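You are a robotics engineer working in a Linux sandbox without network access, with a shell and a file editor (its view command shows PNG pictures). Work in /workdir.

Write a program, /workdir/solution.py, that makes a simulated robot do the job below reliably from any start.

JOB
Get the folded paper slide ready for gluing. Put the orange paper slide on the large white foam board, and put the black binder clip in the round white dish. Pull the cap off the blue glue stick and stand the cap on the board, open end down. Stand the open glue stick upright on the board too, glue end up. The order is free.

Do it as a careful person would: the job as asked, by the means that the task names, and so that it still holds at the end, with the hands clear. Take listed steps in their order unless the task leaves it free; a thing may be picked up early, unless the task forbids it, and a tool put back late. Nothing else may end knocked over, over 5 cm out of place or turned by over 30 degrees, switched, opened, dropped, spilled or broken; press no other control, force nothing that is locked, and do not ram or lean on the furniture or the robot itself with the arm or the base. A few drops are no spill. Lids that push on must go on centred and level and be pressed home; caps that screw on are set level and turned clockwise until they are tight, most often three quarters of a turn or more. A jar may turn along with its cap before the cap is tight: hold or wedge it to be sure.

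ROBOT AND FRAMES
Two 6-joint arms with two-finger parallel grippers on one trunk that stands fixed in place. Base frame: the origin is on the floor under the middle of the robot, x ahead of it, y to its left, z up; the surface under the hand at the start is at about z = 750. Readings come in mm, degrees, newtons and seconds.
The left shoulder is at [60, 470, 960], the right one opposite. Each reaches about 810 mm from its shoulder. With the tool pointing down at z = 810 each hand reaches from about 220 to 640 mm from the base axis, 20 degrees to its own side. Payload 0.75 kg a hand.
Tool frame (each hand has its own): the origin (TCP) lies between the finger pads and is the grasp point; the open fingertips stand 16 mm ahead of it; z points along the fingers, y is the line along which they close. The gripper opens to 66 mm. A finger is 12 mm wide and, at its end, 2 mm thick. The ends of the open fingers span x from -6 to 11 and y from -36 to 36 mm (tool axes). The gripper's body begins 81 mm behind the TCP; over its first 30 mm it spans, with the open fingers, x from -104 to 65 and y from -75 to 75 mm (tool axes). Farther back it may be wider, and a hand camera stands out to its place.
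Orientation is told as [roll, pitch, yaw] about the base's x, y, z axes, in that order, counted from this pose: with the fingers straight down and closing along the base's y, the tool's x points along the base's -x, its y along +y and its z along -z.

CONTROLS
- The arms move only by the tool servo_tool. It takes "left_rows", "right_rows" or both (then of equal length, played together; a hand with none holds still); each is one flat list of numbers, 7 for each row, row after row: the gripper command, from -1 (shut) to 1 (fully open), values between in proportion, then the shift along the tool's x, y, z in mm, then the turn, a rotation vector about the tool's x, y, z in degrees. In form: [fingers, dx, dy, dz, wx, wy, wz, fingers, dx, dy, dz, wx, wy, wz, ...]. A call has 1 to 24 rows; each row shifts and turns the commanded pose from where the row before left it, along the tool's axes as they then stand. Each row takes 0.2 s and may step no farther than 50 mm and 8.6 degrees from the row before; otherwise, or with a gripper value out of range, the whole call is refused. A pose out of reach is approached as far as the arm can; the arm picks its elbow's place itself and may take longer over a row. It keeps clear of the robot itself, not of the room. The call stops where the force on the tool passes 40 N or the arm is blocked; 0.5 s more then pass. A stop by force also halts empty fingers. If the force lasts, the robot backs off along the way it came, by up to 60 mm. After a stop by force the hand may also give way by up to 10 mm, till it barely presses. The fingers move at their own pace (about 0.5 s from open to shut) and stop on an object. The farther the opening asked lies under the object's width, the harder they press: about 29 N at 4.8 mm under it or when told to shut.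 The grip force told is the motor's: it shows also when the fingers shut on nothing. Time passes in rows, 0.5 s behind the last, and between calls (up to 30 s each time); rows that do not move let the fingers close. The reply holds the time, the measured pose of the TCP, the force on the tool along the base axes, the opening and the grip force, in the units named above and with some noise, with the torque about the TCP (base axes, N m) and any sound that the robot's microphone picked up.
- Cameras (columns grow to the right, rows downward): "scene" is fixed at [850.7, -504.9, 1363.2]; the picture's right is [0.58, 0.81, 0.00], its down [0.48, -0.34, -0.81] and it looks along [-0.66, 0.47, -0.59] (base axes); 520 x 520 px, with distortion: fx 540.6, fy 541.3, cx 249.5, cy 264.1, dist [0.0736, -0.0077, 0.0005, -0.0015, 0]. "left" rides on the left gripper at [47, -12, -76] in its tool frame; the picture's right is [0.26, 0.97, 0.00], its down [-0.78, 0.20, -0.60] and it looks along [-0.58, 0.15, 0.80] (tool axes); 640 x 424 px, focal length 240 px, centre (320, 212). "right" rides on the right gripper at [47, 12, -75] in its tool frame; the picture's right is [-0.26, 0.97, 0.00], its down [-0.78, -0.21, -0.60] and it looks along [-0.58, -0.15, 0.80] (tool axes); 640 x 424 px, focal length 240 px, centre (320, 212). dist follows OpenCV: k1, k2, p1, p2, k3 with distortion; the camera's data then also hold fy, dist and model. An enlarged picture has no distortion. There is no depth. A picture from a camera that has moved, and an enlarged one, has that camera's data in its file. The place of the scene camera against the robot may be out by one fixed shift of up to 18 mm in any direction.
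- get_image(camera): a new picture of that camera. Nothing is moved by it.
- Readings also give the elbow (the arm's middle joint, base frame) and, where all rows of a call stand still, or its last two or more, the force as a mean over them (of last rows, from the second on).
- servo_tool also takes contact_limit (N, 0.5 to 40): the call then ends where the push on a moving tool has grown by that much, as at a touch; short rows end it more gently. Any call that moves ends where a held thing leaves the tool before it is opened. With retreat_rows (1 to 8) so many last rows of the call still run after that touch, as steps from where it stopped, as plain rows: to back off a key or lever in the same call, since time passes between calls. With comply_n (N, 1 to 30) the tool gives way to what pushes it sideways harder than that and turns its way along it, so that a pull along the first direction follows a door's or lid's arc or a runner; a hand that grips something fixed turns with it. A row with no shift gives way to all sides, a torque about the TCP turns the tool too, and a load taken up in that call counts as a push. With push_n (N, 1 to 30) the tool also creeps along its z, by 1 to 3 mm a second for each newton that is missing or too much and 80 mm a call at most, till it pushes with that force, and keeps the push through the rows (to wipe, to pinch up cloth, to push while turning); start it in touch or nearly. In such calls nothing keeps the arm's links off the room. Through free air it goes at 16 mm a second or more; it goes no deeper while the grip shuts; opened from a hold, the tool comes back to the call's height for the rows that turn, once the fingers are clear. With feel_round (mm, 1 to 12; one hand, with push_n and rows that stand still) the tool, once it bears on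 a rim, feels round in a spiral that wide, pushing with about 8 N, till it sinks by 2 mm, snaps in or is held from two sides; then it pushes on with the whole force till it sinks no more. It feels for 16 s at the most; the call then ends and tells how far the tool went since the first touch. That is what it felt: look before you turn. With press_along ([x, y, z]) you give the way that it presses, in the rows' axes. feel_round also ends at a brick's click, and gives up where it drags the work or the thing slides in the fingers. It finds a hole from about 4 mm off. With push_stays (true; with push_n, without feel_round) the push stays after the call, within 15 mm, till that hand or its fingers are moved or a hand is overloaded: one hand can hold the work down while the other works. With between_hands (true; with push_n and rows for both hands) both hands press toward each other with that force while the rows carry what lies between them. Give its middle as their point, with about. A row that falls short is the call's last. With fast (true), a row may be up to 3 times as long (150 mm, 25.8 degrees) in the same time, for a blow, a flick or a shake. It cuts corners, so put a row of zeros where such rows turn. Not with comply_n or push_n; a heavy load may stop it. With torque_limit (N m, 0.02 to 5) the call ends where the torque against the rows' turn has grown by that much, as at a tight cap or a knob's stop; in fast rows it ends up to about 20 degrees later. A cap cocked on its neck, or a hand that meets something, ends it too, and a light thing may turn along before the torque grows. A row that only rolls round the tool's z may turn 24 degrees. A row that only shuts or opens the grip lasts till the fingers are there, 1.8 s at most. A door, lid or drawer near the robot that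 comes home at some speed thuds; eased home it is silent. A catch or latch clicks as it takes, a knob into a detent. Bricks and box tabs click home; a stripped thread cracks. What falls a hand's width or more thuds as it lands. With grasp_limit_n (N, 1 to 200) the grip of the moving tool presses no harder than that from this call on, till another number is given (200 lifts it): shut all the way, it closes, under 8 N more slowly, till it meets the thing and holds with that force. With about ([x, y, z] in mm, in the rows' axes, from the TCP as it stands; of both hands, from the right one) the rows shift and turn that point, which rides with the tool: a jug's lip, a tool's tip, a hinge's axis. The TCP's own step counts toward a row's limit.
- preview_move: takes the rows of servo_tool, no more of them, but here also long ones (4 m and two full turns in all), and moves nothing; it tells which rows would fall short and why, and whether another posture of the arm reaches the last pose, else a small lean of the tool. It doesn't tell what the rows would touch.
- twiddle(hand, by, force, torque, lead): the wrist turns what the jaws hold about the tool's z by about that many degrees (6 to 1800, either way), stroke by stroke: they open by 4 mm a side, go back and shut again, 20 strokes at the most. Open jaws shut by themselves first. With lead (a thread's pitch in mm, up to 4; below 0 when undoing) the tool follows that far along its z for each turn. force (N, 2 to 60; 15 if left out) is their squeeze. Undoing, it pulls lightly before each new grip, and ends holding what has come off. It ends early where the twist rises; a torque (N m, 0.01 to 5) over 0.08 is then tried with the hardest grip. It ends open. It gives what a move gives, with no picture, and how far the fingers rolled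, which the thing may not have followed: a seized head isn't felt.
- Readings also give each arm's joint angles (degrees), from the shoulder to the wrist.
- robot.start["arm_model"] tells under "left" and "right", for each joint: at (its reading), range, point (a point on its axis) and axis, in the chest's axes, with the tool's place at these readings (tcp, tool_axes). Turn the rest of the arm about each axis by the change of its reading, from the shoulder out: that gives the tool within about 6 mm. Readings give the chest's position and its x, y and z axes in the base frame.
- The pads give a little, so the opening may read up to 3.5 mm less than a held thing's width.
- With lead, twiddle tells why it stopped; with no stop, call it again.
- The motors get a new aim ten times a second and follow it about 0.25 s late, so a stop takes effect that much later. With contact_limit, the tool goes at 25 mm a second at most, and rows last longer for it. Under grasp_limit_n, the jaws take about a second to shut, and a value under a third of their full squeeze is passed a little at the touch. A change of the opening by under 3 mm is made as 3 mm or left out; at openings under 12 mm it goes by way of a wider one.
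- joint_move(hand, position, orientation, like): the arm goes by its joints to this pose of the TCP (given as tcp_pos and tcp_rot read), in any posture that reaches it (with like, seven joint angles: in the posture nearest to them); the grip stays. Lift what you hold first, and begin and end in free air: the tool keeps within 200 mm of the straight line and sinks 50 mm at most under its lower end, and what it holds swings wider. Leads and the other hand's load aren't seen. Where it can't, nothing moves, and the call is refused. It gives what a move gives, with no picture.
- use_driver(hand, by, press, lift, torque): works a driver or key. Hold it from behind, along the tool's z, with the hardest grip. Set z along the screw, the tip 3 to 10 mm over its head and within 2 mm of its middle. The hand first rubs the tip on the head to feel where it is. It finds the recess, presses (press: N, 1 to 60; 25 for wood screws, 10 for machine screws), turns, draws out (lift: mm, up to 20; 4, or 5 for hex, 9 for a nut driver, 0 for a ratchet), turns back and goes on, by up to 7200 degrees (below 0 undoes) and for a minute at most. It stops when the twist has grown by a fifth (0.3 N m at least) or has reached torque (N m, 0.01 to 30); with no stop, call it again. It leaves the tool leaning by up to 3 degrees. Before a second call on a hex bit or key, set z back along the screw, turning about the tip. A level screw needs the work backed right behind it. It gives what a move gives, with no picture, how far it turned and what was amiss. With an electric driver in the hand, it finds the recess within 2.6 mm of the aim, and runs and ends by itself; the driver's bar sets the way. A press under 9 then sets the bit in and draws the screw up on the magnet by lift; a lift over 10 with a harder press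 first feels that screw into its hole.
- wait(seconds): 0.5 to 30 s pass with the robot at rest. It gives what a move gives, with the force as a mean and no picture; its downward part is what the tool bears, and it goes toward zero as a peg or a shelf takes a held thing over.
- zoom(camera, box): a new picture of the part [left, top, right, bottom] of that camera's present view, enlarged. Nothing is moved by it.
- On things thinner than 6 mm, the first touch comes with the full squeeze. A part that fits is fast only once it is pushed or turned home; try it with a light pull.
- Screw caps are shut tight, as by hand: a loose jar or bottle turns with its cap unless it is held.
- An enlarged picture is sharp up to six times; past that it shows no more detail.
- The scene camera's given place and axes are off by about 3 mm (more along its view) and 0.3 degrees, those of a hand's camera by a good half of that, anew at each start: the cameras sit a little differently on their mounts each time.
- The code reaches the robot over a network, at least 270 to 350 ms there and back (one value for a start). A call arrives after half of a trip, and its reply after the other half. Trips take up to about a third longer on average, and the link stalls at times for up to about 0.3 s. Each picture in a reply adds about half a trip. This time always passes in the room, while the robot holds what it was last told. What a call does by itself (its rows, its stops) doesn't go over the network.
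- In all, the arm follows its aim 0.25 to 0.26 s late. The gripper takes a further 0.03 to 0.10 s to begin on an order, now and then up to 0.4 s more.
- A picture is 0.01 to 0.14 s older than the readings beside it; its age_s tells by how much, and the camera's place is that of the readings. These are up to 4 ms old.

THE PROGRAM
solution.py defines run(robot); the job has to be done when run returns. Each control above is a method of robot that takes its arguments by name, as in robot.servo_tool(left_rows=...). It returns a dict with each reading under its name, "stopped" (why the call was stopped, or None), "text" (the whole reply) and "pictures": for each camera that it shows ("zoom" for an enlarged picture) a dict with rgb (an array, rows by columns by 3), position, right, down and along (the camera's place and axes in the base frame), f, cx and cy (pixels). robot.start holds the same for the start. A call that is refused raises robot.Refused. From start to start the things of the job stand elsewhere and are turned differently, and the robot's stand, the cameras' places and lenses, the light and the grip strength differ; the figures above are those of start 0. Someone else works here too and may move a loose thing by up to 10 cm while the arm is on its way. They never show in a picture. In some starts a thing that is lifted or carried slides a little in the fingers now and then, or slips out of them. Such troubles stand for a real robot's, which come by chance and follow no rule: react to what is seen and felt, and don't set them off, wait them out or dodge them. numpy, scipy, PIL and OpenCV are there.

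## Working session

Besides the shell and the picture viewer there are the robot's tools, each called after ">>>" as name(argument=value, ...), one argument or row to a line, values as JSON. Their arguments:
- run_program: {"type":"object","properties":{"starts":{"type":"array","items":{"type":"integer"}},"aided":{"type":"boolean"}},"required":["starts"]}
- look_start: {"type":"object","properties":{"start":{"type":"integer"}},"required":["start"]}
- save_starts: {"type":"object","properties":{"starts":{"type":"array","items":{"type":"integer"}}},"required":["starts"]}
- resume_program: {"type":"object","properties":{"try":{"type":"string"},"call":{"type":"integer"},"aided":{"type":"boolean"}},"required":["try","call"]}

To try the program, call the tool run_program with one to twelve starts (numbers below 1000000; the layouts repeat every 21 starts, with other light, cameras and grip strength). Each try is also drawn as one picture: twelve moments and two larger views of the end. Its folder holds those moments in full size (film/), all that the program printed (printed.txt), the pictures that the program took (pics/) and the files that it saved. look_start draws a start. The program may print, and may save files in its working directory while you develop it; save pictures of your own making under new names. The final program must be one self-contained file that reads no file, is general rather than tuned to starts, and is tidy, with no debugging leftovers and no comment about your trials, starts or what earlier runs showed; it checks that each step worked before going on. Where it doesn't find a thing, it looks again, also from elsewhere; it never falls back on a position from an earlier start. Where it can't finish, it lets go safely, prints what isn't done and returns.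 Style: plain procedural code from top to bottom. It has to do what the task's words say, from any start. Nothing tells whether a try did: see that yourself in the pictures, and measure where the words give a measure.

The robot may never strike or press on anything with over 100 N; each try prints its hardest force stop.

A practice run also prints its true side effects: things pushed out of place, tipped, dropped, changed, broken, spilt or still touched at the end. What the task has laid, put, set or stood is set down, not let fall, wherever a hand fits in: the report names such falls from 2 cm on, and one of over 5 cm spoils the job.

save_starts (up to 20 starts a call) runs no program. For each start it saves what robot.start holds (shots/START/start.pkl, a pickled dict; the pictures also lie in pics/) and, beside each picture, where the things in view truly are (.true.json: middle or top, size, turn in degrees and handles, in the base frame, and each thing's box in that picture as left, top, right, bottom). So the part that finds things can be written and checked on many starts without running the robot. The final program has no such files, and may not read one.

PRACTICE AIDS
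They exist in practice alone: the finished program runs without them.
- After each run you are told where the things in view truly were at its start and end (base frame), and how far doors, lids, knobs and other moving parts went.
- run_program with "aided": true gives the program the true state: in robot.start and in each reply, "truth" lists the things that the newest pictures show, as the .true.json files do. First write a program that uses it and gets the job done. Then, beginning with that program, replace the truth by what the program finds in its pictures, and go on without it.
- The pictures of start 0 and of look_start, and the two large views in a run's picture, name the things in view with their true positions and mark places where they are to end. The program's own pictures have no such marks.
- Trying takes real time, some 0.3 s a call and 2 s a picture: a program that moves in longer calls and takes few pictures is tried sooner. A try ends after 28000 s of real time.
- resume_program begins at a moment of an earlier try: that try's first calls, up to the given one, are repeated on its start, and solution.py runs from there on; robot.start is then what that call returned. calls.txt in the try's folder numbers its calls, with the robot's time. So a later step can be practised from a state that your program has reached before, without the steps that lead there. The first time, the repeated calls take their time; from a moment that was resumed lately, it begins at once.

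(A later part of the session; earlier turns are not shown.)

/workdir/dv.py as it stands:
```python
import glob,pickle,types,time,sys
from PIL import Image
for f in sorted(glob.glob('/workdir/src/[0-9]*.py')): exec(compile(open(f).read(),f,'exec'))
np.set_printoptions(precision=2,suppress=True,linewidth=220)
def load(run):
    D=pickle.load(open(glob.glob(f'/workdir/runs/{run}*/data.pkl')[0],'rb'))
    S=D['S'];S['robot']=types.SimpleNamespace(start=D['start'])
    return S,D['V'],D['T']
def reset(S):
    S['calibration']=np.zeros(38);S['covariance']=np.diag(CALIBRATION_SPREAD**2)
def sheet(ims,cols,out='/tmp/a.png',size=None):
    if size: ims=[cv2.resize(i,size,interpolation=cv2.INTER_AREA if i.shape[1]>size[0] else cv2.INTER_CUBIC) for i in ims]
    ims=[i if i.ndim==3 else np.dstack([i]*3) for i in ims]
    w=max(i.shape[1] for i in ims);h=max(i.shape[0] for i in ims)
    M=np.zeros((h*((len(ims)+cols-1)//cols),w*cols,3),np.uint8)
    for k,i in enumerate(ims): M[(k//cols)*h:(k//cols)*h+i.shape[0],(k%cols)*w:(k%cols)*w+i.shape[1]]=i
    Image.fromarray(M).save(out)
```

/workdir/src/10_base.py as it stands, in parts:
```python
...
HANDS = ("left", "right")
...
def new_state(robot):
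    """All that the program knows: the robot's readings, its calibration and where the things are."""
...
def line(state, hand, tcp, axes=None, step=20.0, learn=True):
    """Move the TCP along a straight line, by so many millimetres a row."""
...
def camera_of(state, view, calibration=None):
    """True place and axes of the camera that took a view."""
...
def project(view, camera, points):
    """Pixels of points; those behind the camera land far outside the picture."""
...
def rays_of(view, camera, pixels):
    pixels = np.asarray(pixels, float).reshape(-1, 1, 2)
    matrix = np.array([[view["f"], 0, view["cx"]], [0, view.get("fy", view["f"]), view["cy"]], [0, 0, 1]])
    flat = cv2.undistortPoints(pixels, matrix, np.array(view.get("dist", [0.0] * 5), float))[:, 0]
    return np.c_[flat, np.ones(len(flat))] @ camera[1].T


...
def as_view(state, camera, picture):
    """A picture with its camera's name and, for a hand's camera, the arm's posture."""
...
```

View /tmp/a.png

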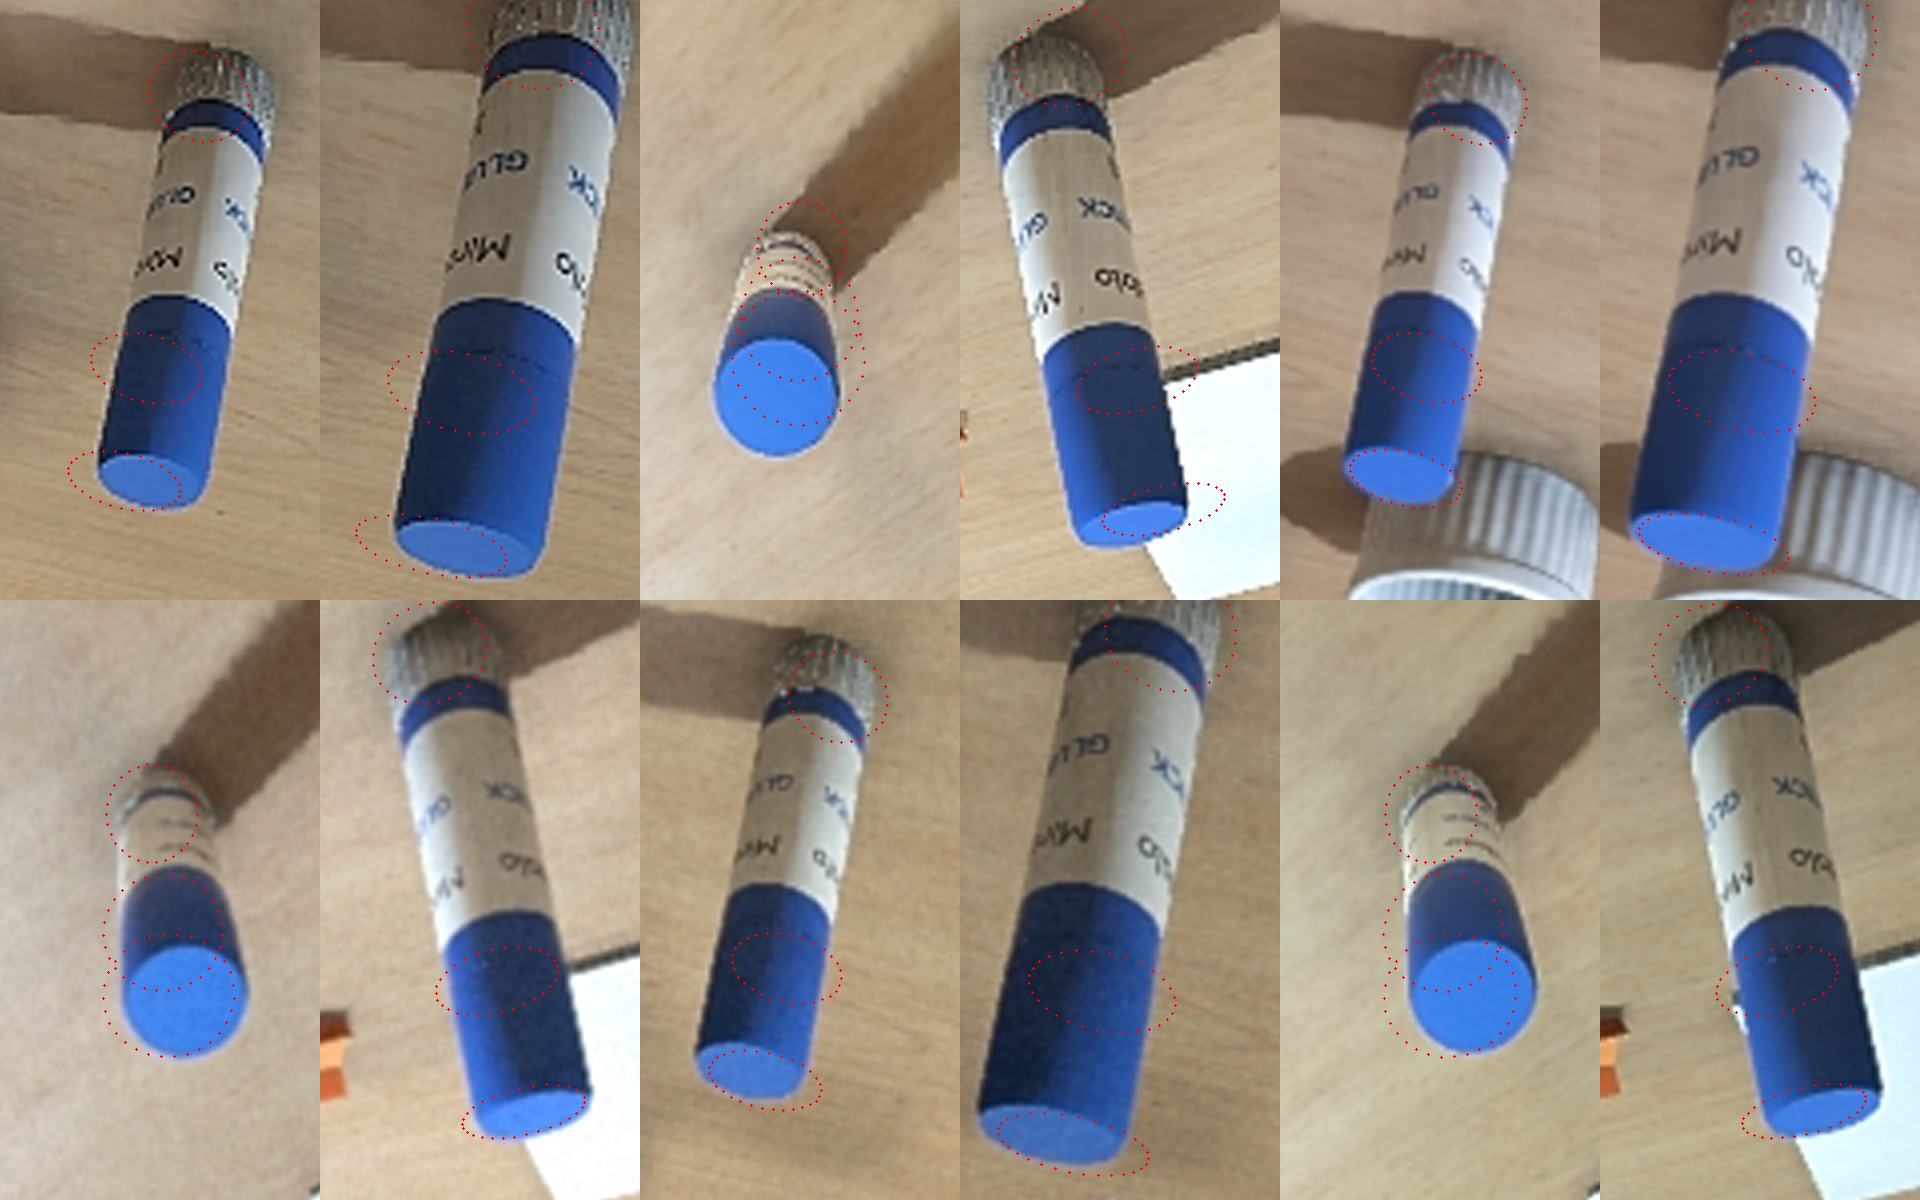

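```bash
cd /workdir && cat > /tmp/t.py <<'E'
exec(open('dv.py').read())
S,V,T=load('007_start3')
ims=[]
for v in V[6:10]:
    im=(255*(v['rgb']/255.)**0.45).astype(np.uint8)
    im=cv2.resize(im[110:,:],None,fx=1.5,fy=1.5,interpolation=cv2.INTER_CUBIC)
    for x in range(0,640,50): cv2.line(im,(int(x*1.5),0),(int(x*1.5),8),(255,0,0));cv2.putText(im,str(x),(int(x*1.5),20),0,.4,(255,0,0))
    for y in range(150,424,50): cv2.line(im,(0,int((y-110)*1.5)),(8,int((y-110)*1.5)),(255,0,0));cv2.putText(im,str(y),(10,int((y-110)*1.5)),0,.4,(255,0,0))
    ims.append(im)
sheet(ims,2)
E
python3 /tmp/t.py
```

```text
(no output)
```

View /tmp/a.png

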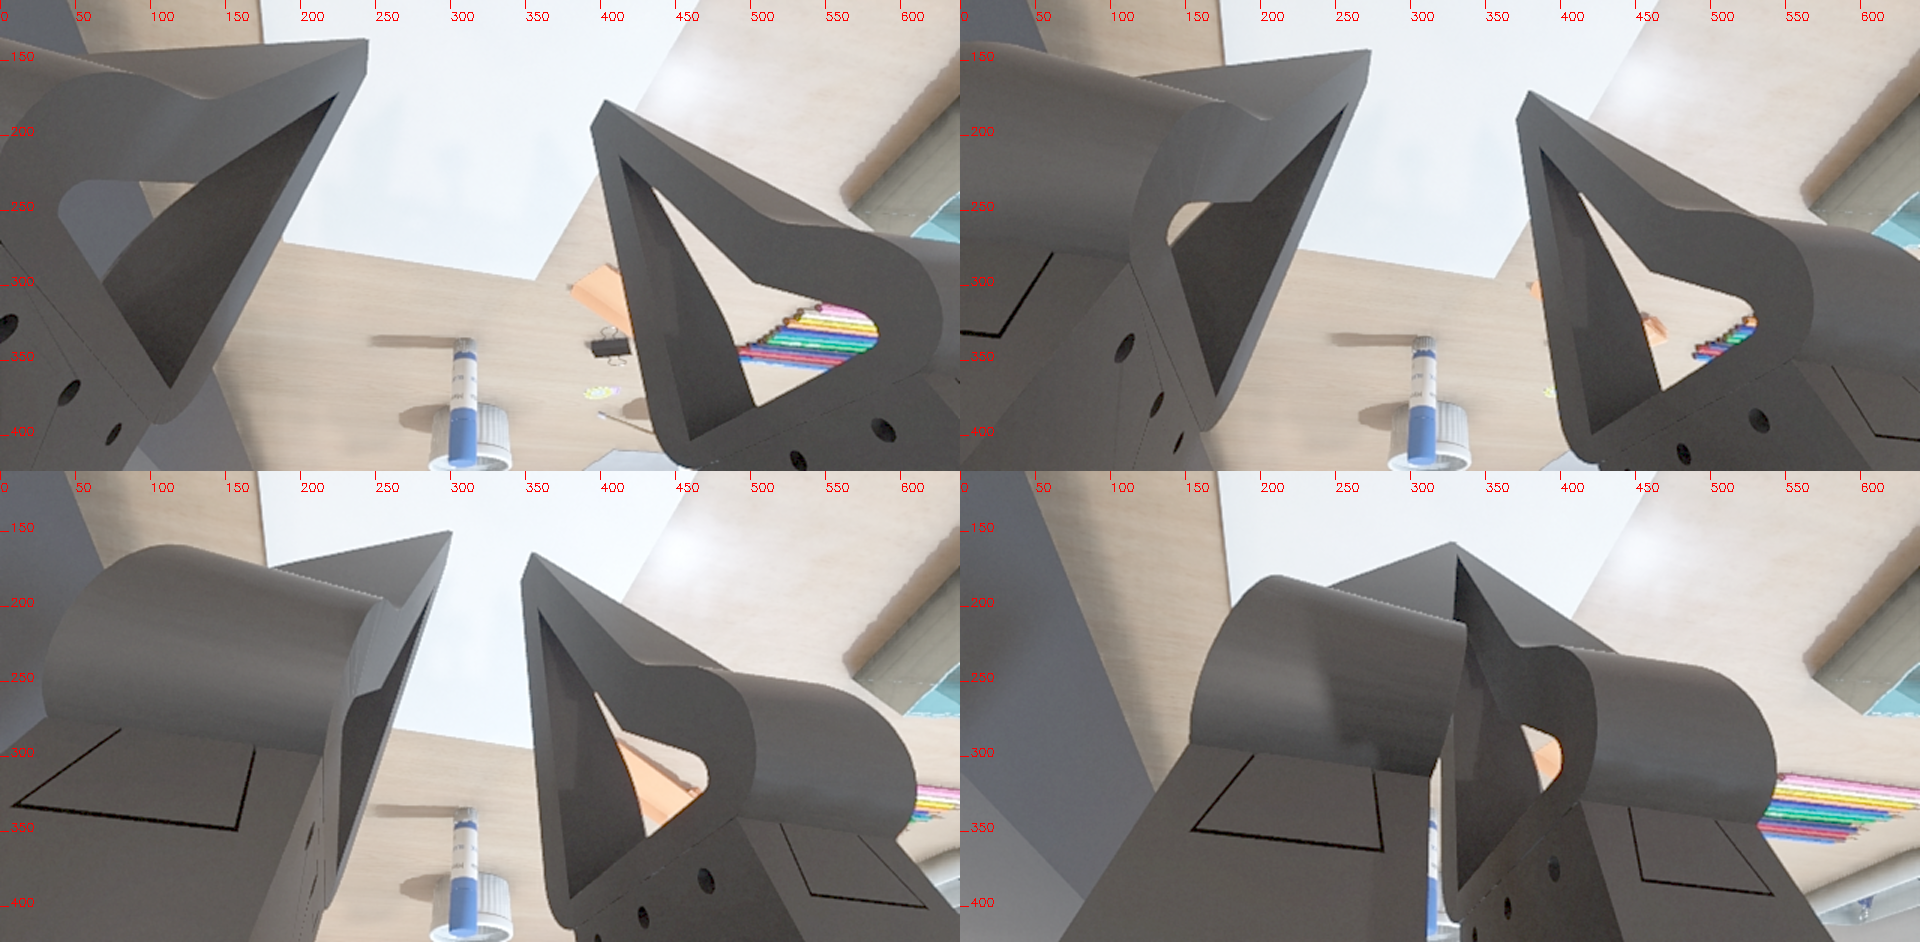

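```bash
cd /workdir && cat > /tmp/t.py <<'E'
exec(open('dv.py').read())
S,V,T=load('007_start3')
arm=S['left'];v=V[6];cam=(arm['camera_place'],arm['camera_axes'])
print(cam[0])
def ony(px,y):
    r=rays_of(v,cam,[px])[0];return cam[0]+r*(y-cam[0][1])/r[1]
for n,p in dict(tipnear=(403,177),tipfar=(393,195),basefar=(440,405),knee=(505,253),top=(560,260),bulge=(628,325),b2=(618,358),hole_tip=(413,213),hole_far=(461,403),hole_knee=(502,298)).items(): print(n,ony(p,33))
for n,p in dict(tipnear=(245,136),tipfar=(245,159),basefar=(120,385),knee=(137,176),top=(80,158),hole_tip=(225,172),hole_far=(114,369)).items(): print(n,ony(p,-33))
def tri(obs,side):
    A=np.zeros((3,3));b=np.zeros(3)
    for o,p in obs:
        r=rays_of(v,cam,[p])[0];r/=np.linalg.norm(r);c=cam[0]-[0,side*o/2,0]
        M=np.eye(3)-np.outer(r,r);A+=M;b+=M@c
    return np.linalg.solve(A,b)
print('tipnear R',tri([(66,(403,177)),(44,(379.5,170.5)),(22,(355,164)),(0,(330,158))],1))
print('tipnear L',tri([(66,(245,136)),(44,(273.5,143)),(22,(301,150.5)),(0,(329,158))],-1))
print('blockcorner L outer',tri([(22,(31,273)),(0,(153,291))],-1))
print('blockcorner L inner',tri([(44,(113,286)),(22,(215,299)),(0,(313,314))],-1))
print('blockcorner R outer',tri([(22,(604,353)),(0,(531,345))],1))
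print('blockcorner R inner',tri([(44,(560,350)),(22,(490,341)),(0,(412,330))],1))
print('bulge top L',tri([(22,(115,159)),(0,(211,179))],-1))
print('meet L',tri([(44,(120,161)),(22,(180,175)),(0,(244,187))],-1))
print('meet R',tri([(66,(552,260)),(44,(525,253)),(22,(483,243)),(0,(439,231))],1))
E
python3 /tmp/t.py
```

```text
[ 46.66 -12.24 -75.44]
tipnear [ 9.55 33.   12.41]
tipfar [ 0.22 33.   12.82]
basefar [-14.    33.   -57.25]
knee [ 21.8   33.   -41.53]
top [ 28.07  33.   -48.87]
bulge [ 27.99  33.   -59.66]
b2 [ 24.24  33.   -62.04]
hole_tip [ 5.48 33.   -7.03]
hole_far [ -6.83  33.   -58.71]
hole_knee [ 15.47  33.   -47.73]
tipnear [  6.74 -33.    20.95]
tipfar [ -5.23 -33.    24.53]
basefar [ -8.71 -33.   -60.12]
knee [ 24.55 -33.   -45.29]
top [ 30.79 -33.   -52.79]
hole_tip [  3.47 -33.    -4.38]
hole_far [ -3.13 -33.   -59.66]
tipnear R [ 7.92  2.27 16.98]
tipnear L [ 9.37  1.29 14.2 ]
blockcorner L outer [ 21.58 -23.49 -60.34]
blockcorner L inner [ 20.18  -6.26 -59.52]
blockcorner R outer [ 24.76  19.08 -62.11]
blockcorner R inner [ 21.73   5.85 -60.66]
bulge top L [ 28.91 -21.73 -48.71]
meet L [ 19.75 -20.52 -35.37]
meet R [ 18.01  23.81 -34.34]
```

```bash
cd /workdir && cat > /tmp/t.py <<'E'
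exec(open('dv.py').read())
import json
ims=[]
for k in range(20):
    st=pickle.load(open(f'shots/{k}/start.pkl','rb'))
    ims.append(st['pictures']['scene']['rgb'])
sheet(ims,5,'/tmp/a.png',(390,390))
E
python3 /tmp/t.py
```

```text
(no output)
```

View /tmp/a.png

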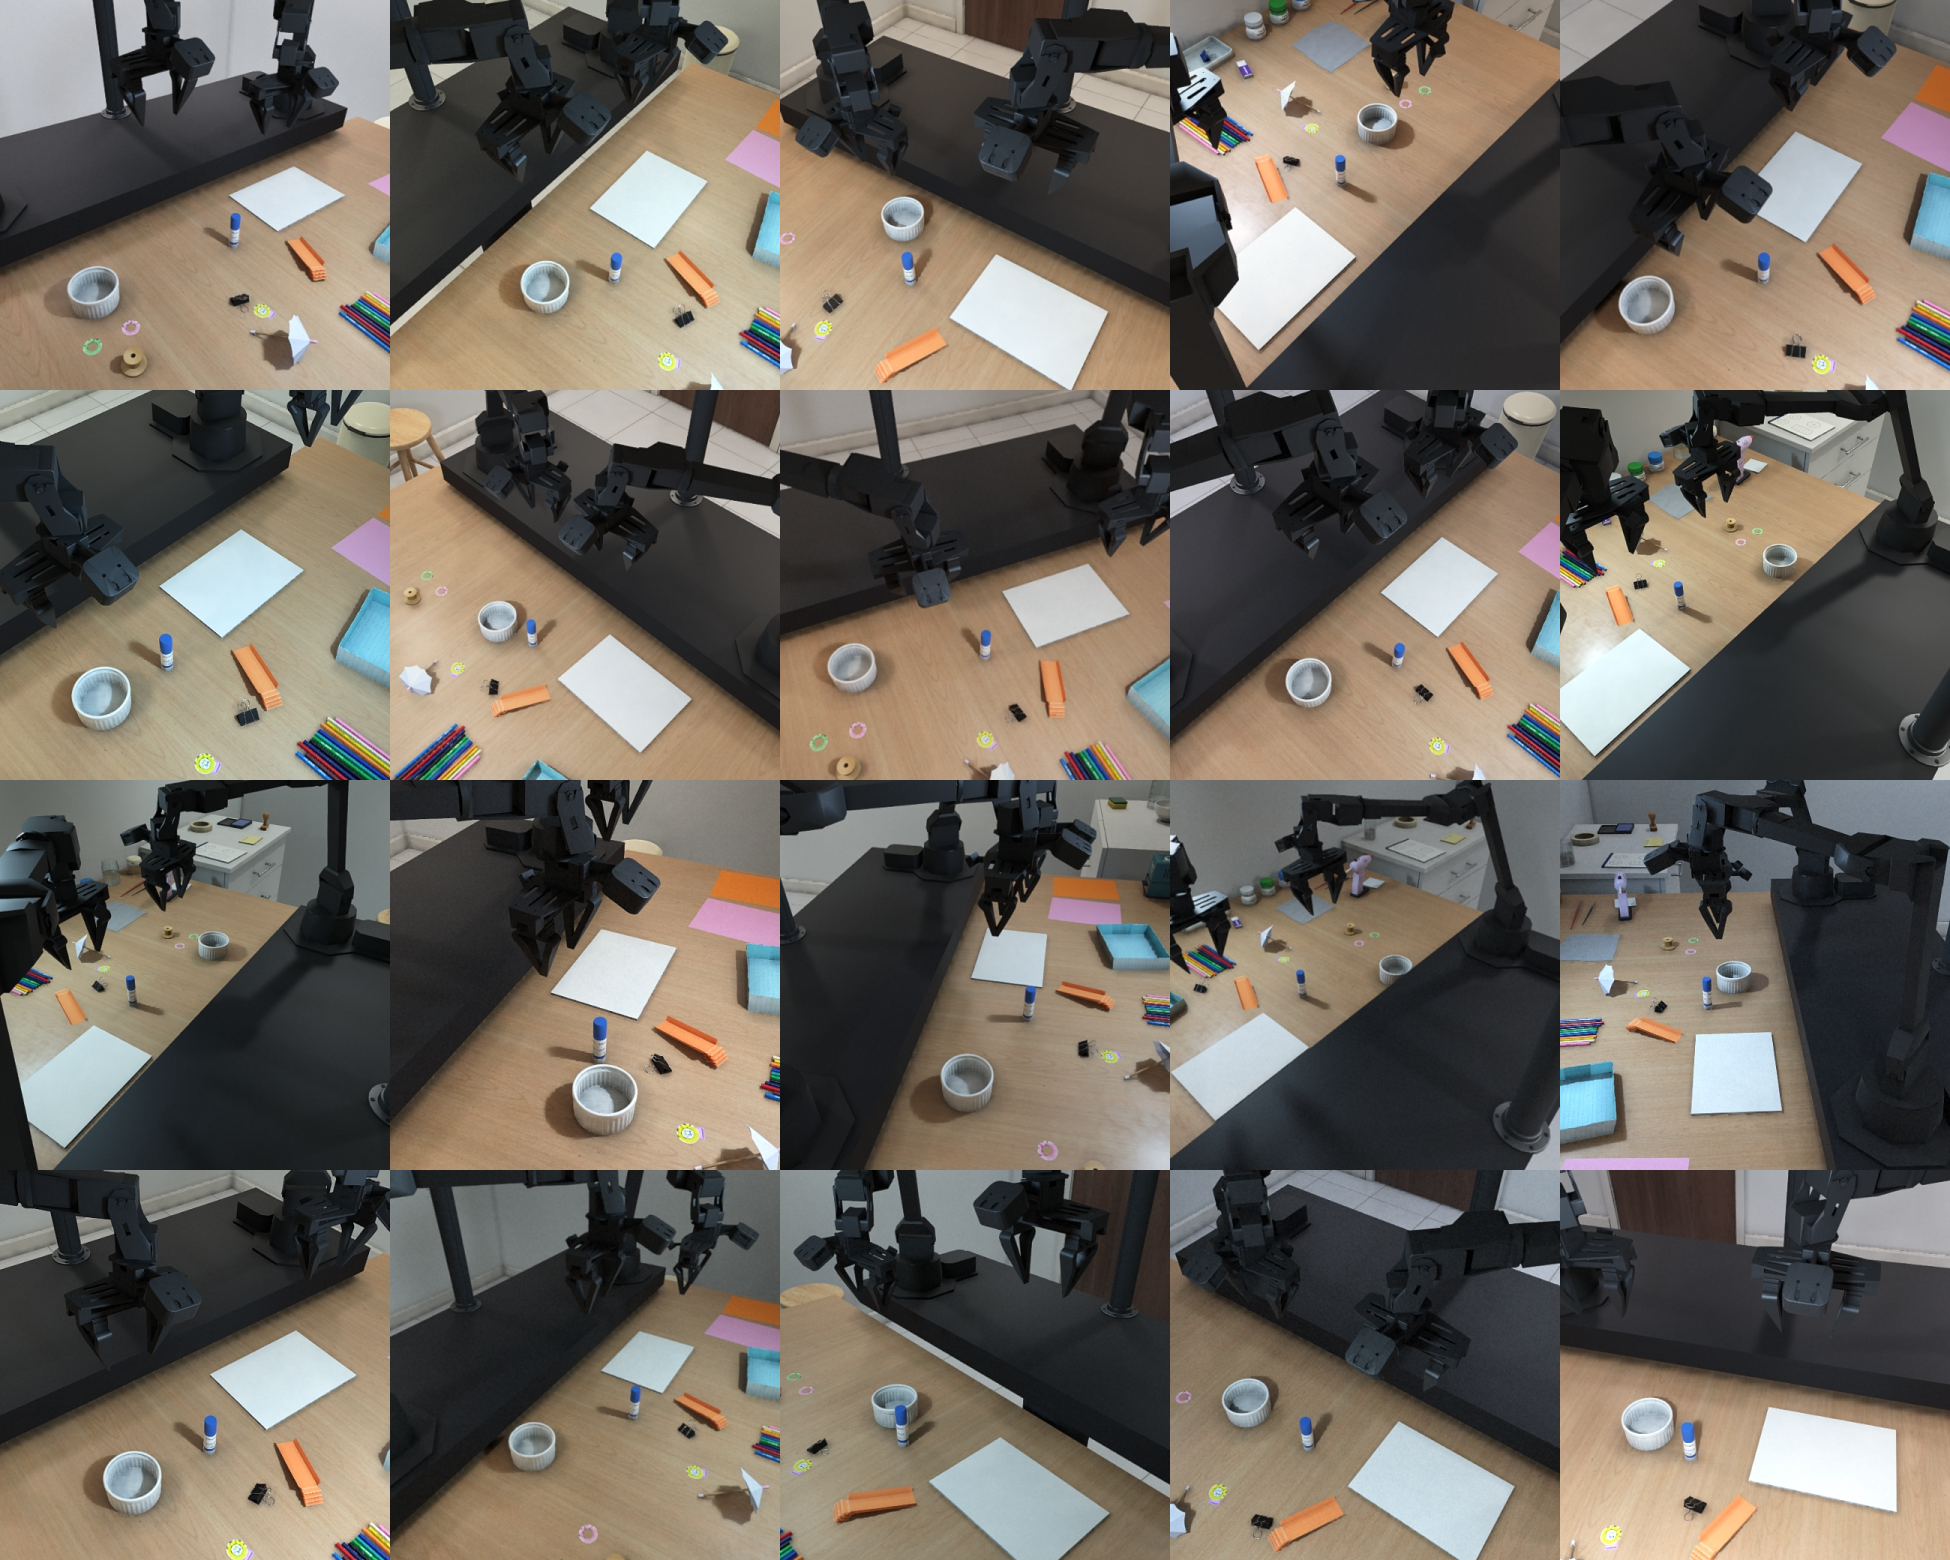

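```bash
cd /workdir && cat >> dv.py <<'E'
import json
def shot(k):
    st=pickle.load(open(f'/workdir/shots/{k}/start.pkl','rb'));T={}
    for c in('scene','left','right'):
        for t in json.load(open(f'/workdir/shots/{k}/pics/000_{c}.true.json'))['things']: T.setdefault(t['name'],{}).update(t)
    S=new_state(types.SimpleNamespace(start=st))
    return S,as_view(S,'scene',st['pictures']['scene']),T
RUNS=['007_start1','007_start3','007_start9','007_start13','007_start14','007_start16']
E
cat > src/20_vision.py <<'E'


# ---------------------------------------------------------------- finding things

def tint_of(state, view):
    """Brightness, warmth (red against blue) and redness (red against green) as logarithms, the table's being zero."""
    image = np.log(cv2.GaussianBlur(view["rgb"].astype(np.float32), (0, 0), 0.7) + 8)
    red, green, blue = cv2.split(image)
    tint = np.dstack([(red + green + blue) / 3, red - blue, red - green])
    wood = (tint[..., 1] > 0.15) & (tint[..., 1] < 0.8) & (tint[..., 2] > 0.2 * tint[..., 1]) & (tint[..., 0] > 4.2)
    return tint - (np.median(tint[wood], axis=0) if wood.mean() > 0.02 else np.float32([5.0, 0.42, 0.2]))
E
cat > /tmp/t.py <<'E'
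exec(open('dv.py').read())
def samp(t,v,cam,P,r=1):
    px=np.int32(np.round(project(v,cam,np.array(P,float))))
    if not(3<px[0]<t.shape[1]-3 and 3<px[1]<t.shape[0]-3): return np.full(3,np.nan)
    return np.median(t[px[1]-r:px[1]+r+1,px[0]-r:px[0]+r+1].reshape(-1,3),0)
ims=[]
for run in RUNS[:6]:
    S,V,T=load(run)
    for v in [[v for v in V if v['tag']==t][i] for t,i in (('slide',0),('slide',2),('clip',0),('dish',0))]:
        t=tint_of(S,v)
        raw=np.log(v['rgb'].astype(np.float32)+8)
        ims.append(v['rgb'][:300,100:540]);ims.append(np.uint8(np.clip(np.dstack([128+t[...,2]*400,128+t[...,0]*90,128+t[...,1]*200]),0,255))[:300,100:540])
sheet(ims,8,'/tmp/a.png',(245,167))
E
python3 /tmp/t.py
```

```text
Traceback (most recent call last):
  File "/tmp/t.py", line 9, in <module>
    for v in [[v for v in V if v['tag']==t][i] for t,i in (('slide',0),('slide',2),('clip',0),('dish',0))]:
              ~~~~~~~~~~~~~~~~~~~~~~~~~~~~~^^^
IndexError: list index out of range
```

View /tmp/a.png

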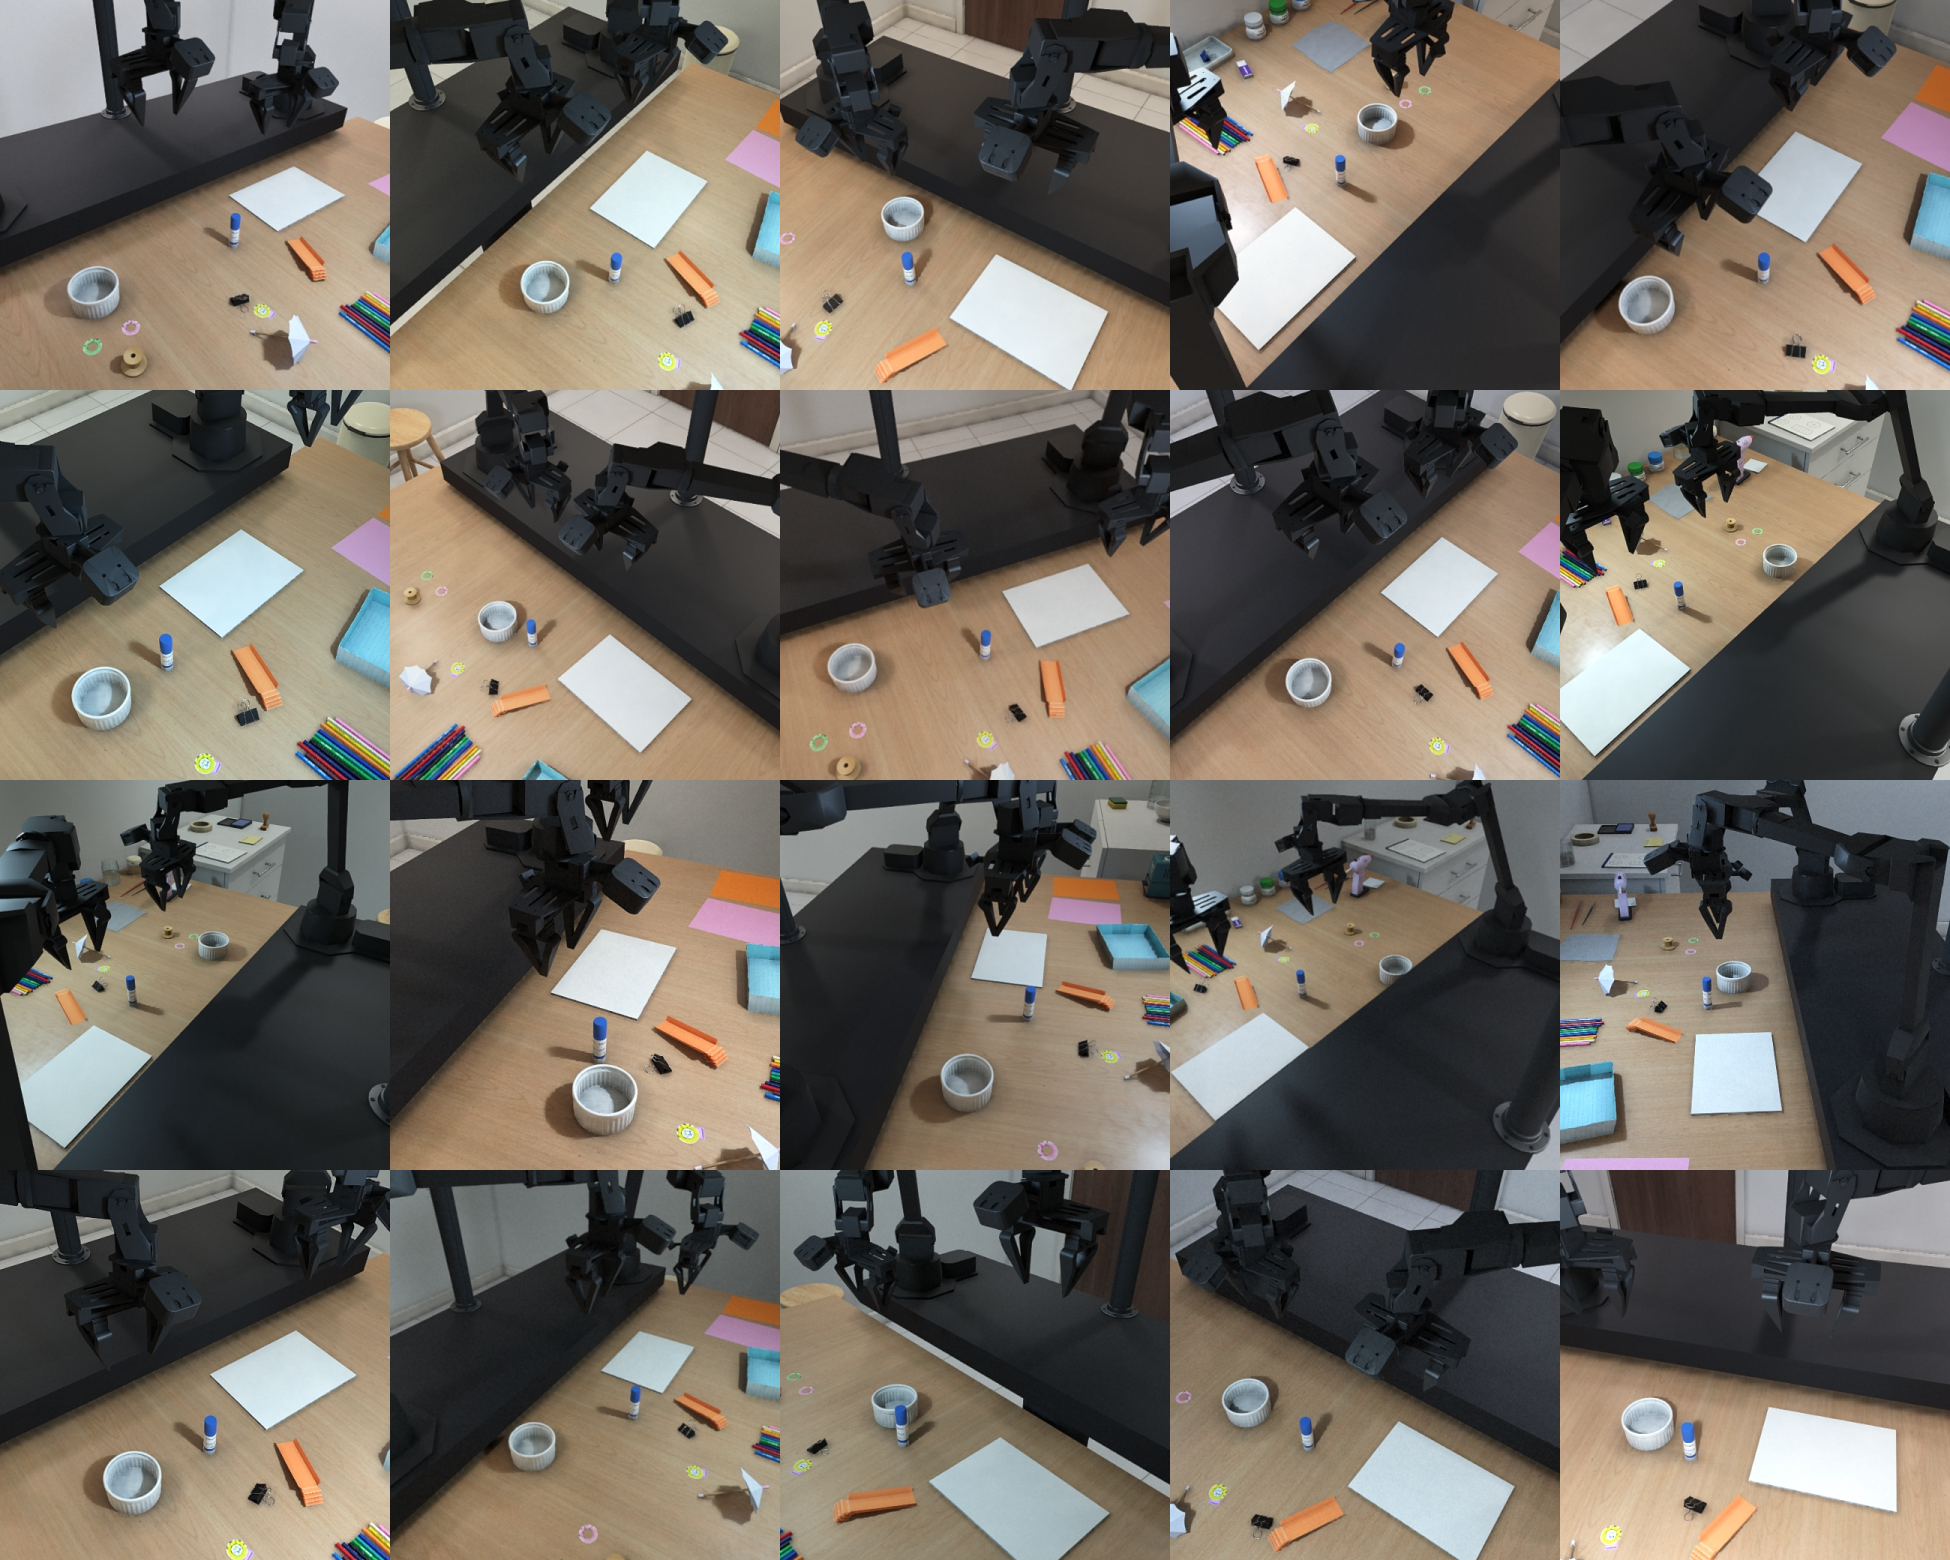

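```bash
cd /workdir && cat > /tmp/t.py <<'E'
exec(open('dv.py').read())
def hist(a,b,ra,rb):
    H=np.histogram2d(b,a,bins=(240,240),range=(rb,ra))[0][::-1]
    im=cv2.applyColorMap(np.uint8(np.clip(np.log1p(H)*45,0,255)),cv2.COLORMAP_INFERNO)[...,::-1].copy()
    for x in np.arange(-3,3,.5):
        u=int((x-ra[0])/(ra[1]-ra[0])*240);cv2.line(im,(u,0),(u,240),(255,255,255) if x==0 else (70,70,70))
        w=int(240-(x-rb[0])/(rb[1]-rb[0])*240);cv2.line(im,(0,w),(240,w),(255,255,255) if x==0 else (70,70,70))
    return cv2.resize(im,(400,400),interpolation=cv2.INTER_NEAREST)
acc={k:[] for k in('paper slide','binder clip','ramekin','glue stick cap')}
rad={'paper slide':70,'binder clip':25,'ramekin':60,'glue stick cap':30}
for run in RUNS:
    S,V,T=load(run)
    for v in V:
        if v['tag'] not in('slide','clip','dish','stick','scene1'): continue
        t=tint_of(S,v);cam=camera_of(S,v)
        for n in acc:
            if n not in T: continue
            c=np.array(T[n]['centre']);d=np.linalg.norm(c-cam[0])
            if d>260 and v['camera']!='scene': continue
            px=project(v,cam,c);m=np.zeros(t.shape[:2],np.uint8);cv2.circle(m,tuple(np.int32(px)),int(rad[n]*v['f']/d),1,-1)
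            acc[n].append(t[m>0])
ims=[]
for n in acc:
    a=np.concatenate(acc[n]);ims.append(hist(a[:,0],a[:,1],(-2.5,1),(-2,1.5)))
for n in acc:
    a=np.concatenate(acc[n]);ims.append(hist(a[:,0],a[:,2],(-2.5,1),(-1,1)))
sheet(ims,4)
E
python3 /tmp/t.py
```

```text
(no output)
```

View /tmp/a.png

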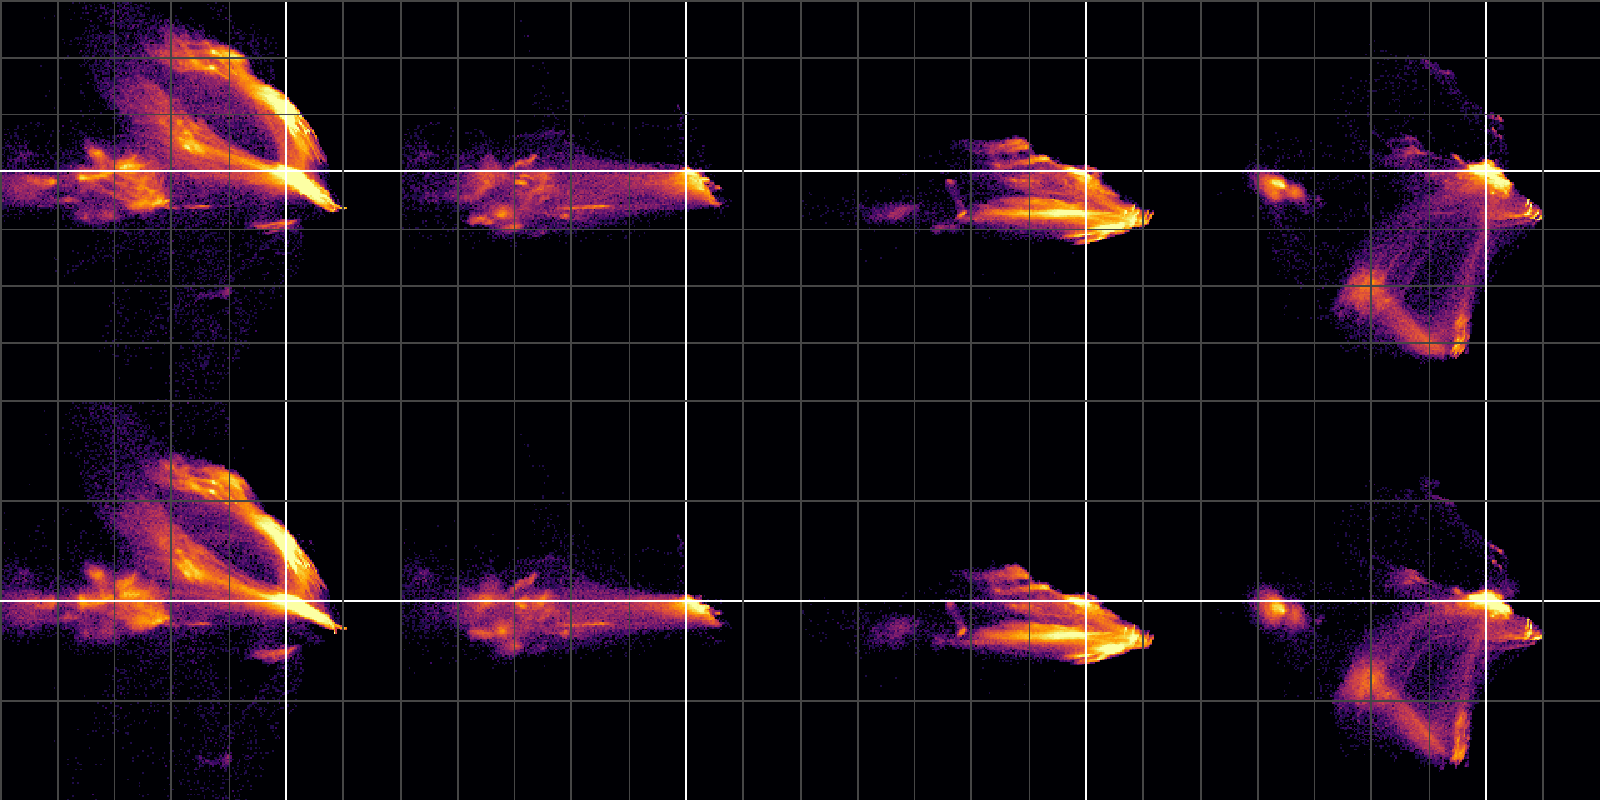

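```bash
cd /workdir && cat > src/20_vision.py <<'E'


# ---------------------------------------------------------------- outlines

def colours_of(view):
    """Masks of the things' colours, judged against the wood of the table."""
    if "colours" not in view:
        red, green, blue = cv2.split(np.log(cv2.GaussianBlur(view["rgb"].astype(np.float32), (0, 0), 0.6) + 8))
        light, warmth = (red + green + blue) / 3, red - blue
        wood = (warmth > 0.15) & (warmth < 0.8) & (red - green > 0.2 * warmth) & (light > 4.2)
        light = light - (np.median(light[wood]) if wood.mean() > 0.02 else 5.0)
        warmth = warmth - (np.median(warmth[wood]) if wood.mean() > 0.02 else 0.42)
        view["colours"] = {"orange": (warmth > 0.27 - 0.5 * light) & (warmth > 0.1) & (red - green > 0.25 * (red - blue)),
                           "blue": warmth < -0.72,
                           "black": (light + np.maximum(warmth, 0) < -0.8) & (warmth > -0.72),
                           "white": (warmth < -0.22) & (warmth > -0.72) & (light > -0.8)}
    return view["colours"]


def finger_parts(opening):
    """Convex parts of both fingers in tool axes: the two blades first."""
    return [np.array(part) * [1, side, 1] + [0, side * opening / 2, 0] for part in (BLADE, KNUCKLE) for side in (-1, 1)]


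def hull_of(view, camera, points):
    pixels = project(view, camera, points)
    return pixels[cv2.convexHull(pixels.astype(np.float32), returnPoints=False)[:, 0]]


def outside_by(hull, pixels):
    """How far pixels lie outside a convex outline; below zero inside."""
    along = np.roll(hull, -1, axis=0) - hull
    normals = along[:, ::-1] * [1, -1] / (np.linalg.norm(along, axis=1, keepdims=True) + 1e-9)
    return np.max(pixels @ normals.T - np.sum(hull * normals, axis=1), axis=1)


def open_sight(view):
    """Mask of what the camera's own fingers do not hide."""
    sight = np.ones(view["rgb"].shape[:2], np.uint8)
    if "mount" in view:
        for part in finger_parts(view["opening"]):
            cv2.fillConvexPoly(sight, np.int32(hull_of(view, view["mount"], part)), 0)
        sight = cv2.erode(sight, np.ones((2 * int(view["f"] / 60) + 1,) * 2, np.uint8))
    return sight > 0


def paint(view, camera, parts, pixels, softness):
    """How much of a thing's colour shows at these pixels. Its parts are (points, coloured), each convex."""
    shade = np.zeros(len(pixels))
    for points, coloured in sorted(parts, key=lambda part: -np.linalg.norm(part[0].mean(0) - camera[0])):
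        cover = 0.5 - 0.5 * np.tanh(0.85 * outside_by(hull_of(view, camera, points), pixels) / softness)
        shade += cover * (coloured - shade)
    return shade


def window_round(view, camera, parts, margin):
    """An even sample of the pixels round a thing, and its size in pixels."""
    pixels = project(view, camera, np.vstack([points for points, coloured in parts if coloured]))
    size = np.sqrt(np.prod(np.ptp(pixels, axis=0)) + 1)
    low = np.maximum(pixels.min(0) - margin * size - 2, 0)
    high = np.minimum(pixels.max(0) + margin * size + 2, np.array(view["rgb"].shape[1::-1]) - 1)
    step = max(1, int(np.sqrt(np.prod(np.maximum(high - low, 0)) / 12000)))
    return np.mgrid[int(low[0]):int(high[0]):step, int(low[1]):int(high[1]):step].reshape(2, -1).T, size


def fit_outline(sights, parts_at, guess, blurs=(0.06, 0.0)):
    """Fit the figures that place a thing to its masks. Each sight is (view, camera, mask, seen).

    Returns the figures and how well thing and masks then overlap, from 0 to 1.
    """
    for blur in blurs:
        samples = []
        for view, camera, mask, seen in sights:
            pixels, size = window_round(view, camera, parts_at(guess), 0.2)
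            softness = max(0.8, min(blur * size, 7.0), 0.012 * size)
            weight = cv2.GaussianBlur(seen.astype(np.float32), (0, 0), softness)
            shown = cv2.GaussianBlur((mask & seen).astype(np.float32), (0, 0), softness) / (weight + 1e-6)
            pixels = pixels[seen[pixels[:, 1], pixels[:, 0]]]
            edge = paint(view, camera, parts_at(guess), pixels, 2 * softness)
            pixels = pixels[(edge > 0.02) & (edge < 0.98)]
            pixels = pixels[::len(pixels) // 900 + 1]
            samples.append((view, camera, pixels, softness, shown[pixels[:, 1], pixels[:, 0]]))
        if sum(len(sample[2]) for sample in samples) < 20:
            return guess, 0.0

        def misses(change):
            parts = parts_at(guess + change)
            return np.concatenate([paint(view, camera, parts, pixels, softness) - shown
                                   for view, camera, pixels, softness, shown in samples] + [0.01 * change])

        guess = guess + least_squares(misses, np.zeros(len(guess)), method="lm", x_scale=1.0, ftol=1e-3,
                                      max_nfev=20 * len(guess)).x
    both = either = 0
    for view, camera, mask, seen in sights:
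        pixels, _ = window_round(view, camera, parts_at(guess), 0.15)
        due = paint(view, camera, parts_at(guess), pixels, 0.3) > 0.5
        shown, visible = mask[pixels[:, 1], pixels[:, 0]], seen[pixels[:, 1], pixels[:, 0]]
        both += np.sum(due & shown & visible)
        either += max(np.sum((due | shown) & visible), 0.4 * np.sum(due))
    return guess, both / max(either, 1)
E
cat >> dv.py <<'E'
def overlay(v,cam,parts,size=320,mask=None,margin=.35):
    px=project(v,cam,np.vstack([p for p,c in parts]));lo,hi=px.min(0),px.max(0);c=(lo+hi)/2;k=size/((hi-lo).max()*(1+margin))
    M=np.array([[k,0,size/2-k*c[0]],[0,k,size/2-k*c[1]]])
    im=cv2.warpAffine(v['rgb'],M,(size,size),flags=cv2.INTER_CUBIC)
    if mask is not None:
        m=cv2.warpAffine(mask.astype(np.uint8)*255,M,(size,size),flags=cv2.INTER_LINEAR)>127
        im[cv2.morphologyEx(m.astype(np.uint8),cv2.MORPH_GRADIENT,np.ones((2,2)))>0]=(255,255,0)
    for p,col in parts: cv2.polylines(im,[np.int32((hull_of(v,cam,p)@M[:,:2].T+M[:,2])*8)],True,(255,0,0) if col else (0,255,0),1,cv2.LINE_AA,3)
    return im
E
cat > /tmp/t.py <<'E'
exec(open('dv.py').read())
D=[]
for run in RUNS:
    S,V,T=load(run)
    for h in HANDS:
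        vs=[v for v in V if v['camera']==h and v['tag'] in(('boardlow','fingers') if h=='left' else ('dish','park','stick'))]
        D.append((S[h],vs))
def blade(p):
    xa,xb,t,xf,xk,xm,w=p
    return np.array([(xa,0,16),(xb,0,16),(xa,t,16),(xb,t,16),(xf,0,-57),(xk,0,-42),(xm,w,-35),(xf,w,-57)])
S_=[]
for arm,vs in D:
    L=[]
    for v in vs:
        if v['opening']<10: continue
        g=cv2.cvtColor(v['rgb'],cv2.COLOR_RGB2GRAY).astype(np.float32)
        lo=cv2.erode(g,np.ones((7,7)));hi=cv2.dilate(g,np.ones((7,7)))
        cam=(arm['camera_place'],arm['camera_axes'])
        near=np.zeros(g.shape,np.uint8)
        for s in(-1,1):
            P=np.array([(x,s*(v['opening']/2+d),z) for x,d,z in[(10,0,16),(-1,0,16),(16,12,-15),(-8,0,-30)]])
            cv2.fillConvexPoly(near,np.int32(hull_of(v,cam,P)),1)
        near=cv2.dilate(near,np.ones((15,15)))>0
        ok=near&(hi>110)&(lo<70)&(hi-lo>70)
        px=np.argwhere(ok)[:,::-1];sh=((hi-g)/(hi-lo+1e-6))[ok]
        P0=blade([10,0,2,-12,22,19,22])
        sd=np.min([outside_by(hull_of(v,cam,P0*[1,s,1]+[0,s*v['opening']/2,0]),px) for s in(-1,1)],0)
        k=(sd>-8)&(sh>.25)&(sh<.75)
        L.append((v,px[k],sh[k]))
    S_.append((arm,L))
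def res(x):
    P=blade(x[:7]);out=[]
    for i,(arm,L) in enumerate(S_):
        cam=(arm['camera_place']+x[7+3*i:10+3*i],arm['camera_axes'])
        for v,px,sh in L:
            sd=np.min([outside_by(hull_of(v,cam,P*[1,s,1]+[0,s*v['opening']/2,0]),px) for s in(-1,1)],0)
            out.append(sd+(sh-.5)*1.5)
    return np.concatenate(out+[x[7:]*.7,(x[:7]-x0[:7])*.3])
x0=np.r_[10,0,2,-12,22,19,22,np.zeros(3*len(S_))]
f=least_squares(res,x0,loss='soft_l1',f_scale=1.5,x_scale=1.0)
print(f.x[:7],np.percentile(abs(f.fun),[50,80,95]));print(f.x[7:].reshape(-1,6));print(np.array([a['camera_place'] for a,_ in S_]).reshape(-1,6))
E
time python3 /tmp/t.py
```

```text
[  9.98  -0.34   0.   -12.72   3.42  20.69  20.84] [0.92 2.32 5.61]
[[ 1.49  2.1  -1.68  1.29 -0.63 -4.22]
 [ 0.57 -0.28  0.94  2.81 -0.97 -0.92]
 [ 0.92  1.65  0.36  0.27 -1.3  -0.66]
 [ 1.78  1.06 -3.24  3.03 -0.33 -2.58]
 [ 0.04  0.62  0.72  1.01 -2.01 -0.84]
 [ 0.51 -0.51  1.54  2.67 -0.22 -2.88]]
[[ 47.13 -11.8  -75.12  46.63  12.94 -76.19]
 [ 46.66 -12.24 -75.44  46.7   12.67 -76.22]
 [ 46.59 -12.24 -75.27  46.81  12.89 -75.81]
 [ 46.63 -12.23 -75.11  46.58  12.68 -76.19]
 [ 47.54 -11.76 -75.27  46.91  13.15 -76.44]
 [ 46.94 -11.99 -75.52  46.68  13.15 -76.25]]
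real	0m8.805s
user	0m12.789s
sys	0m0.161s
```

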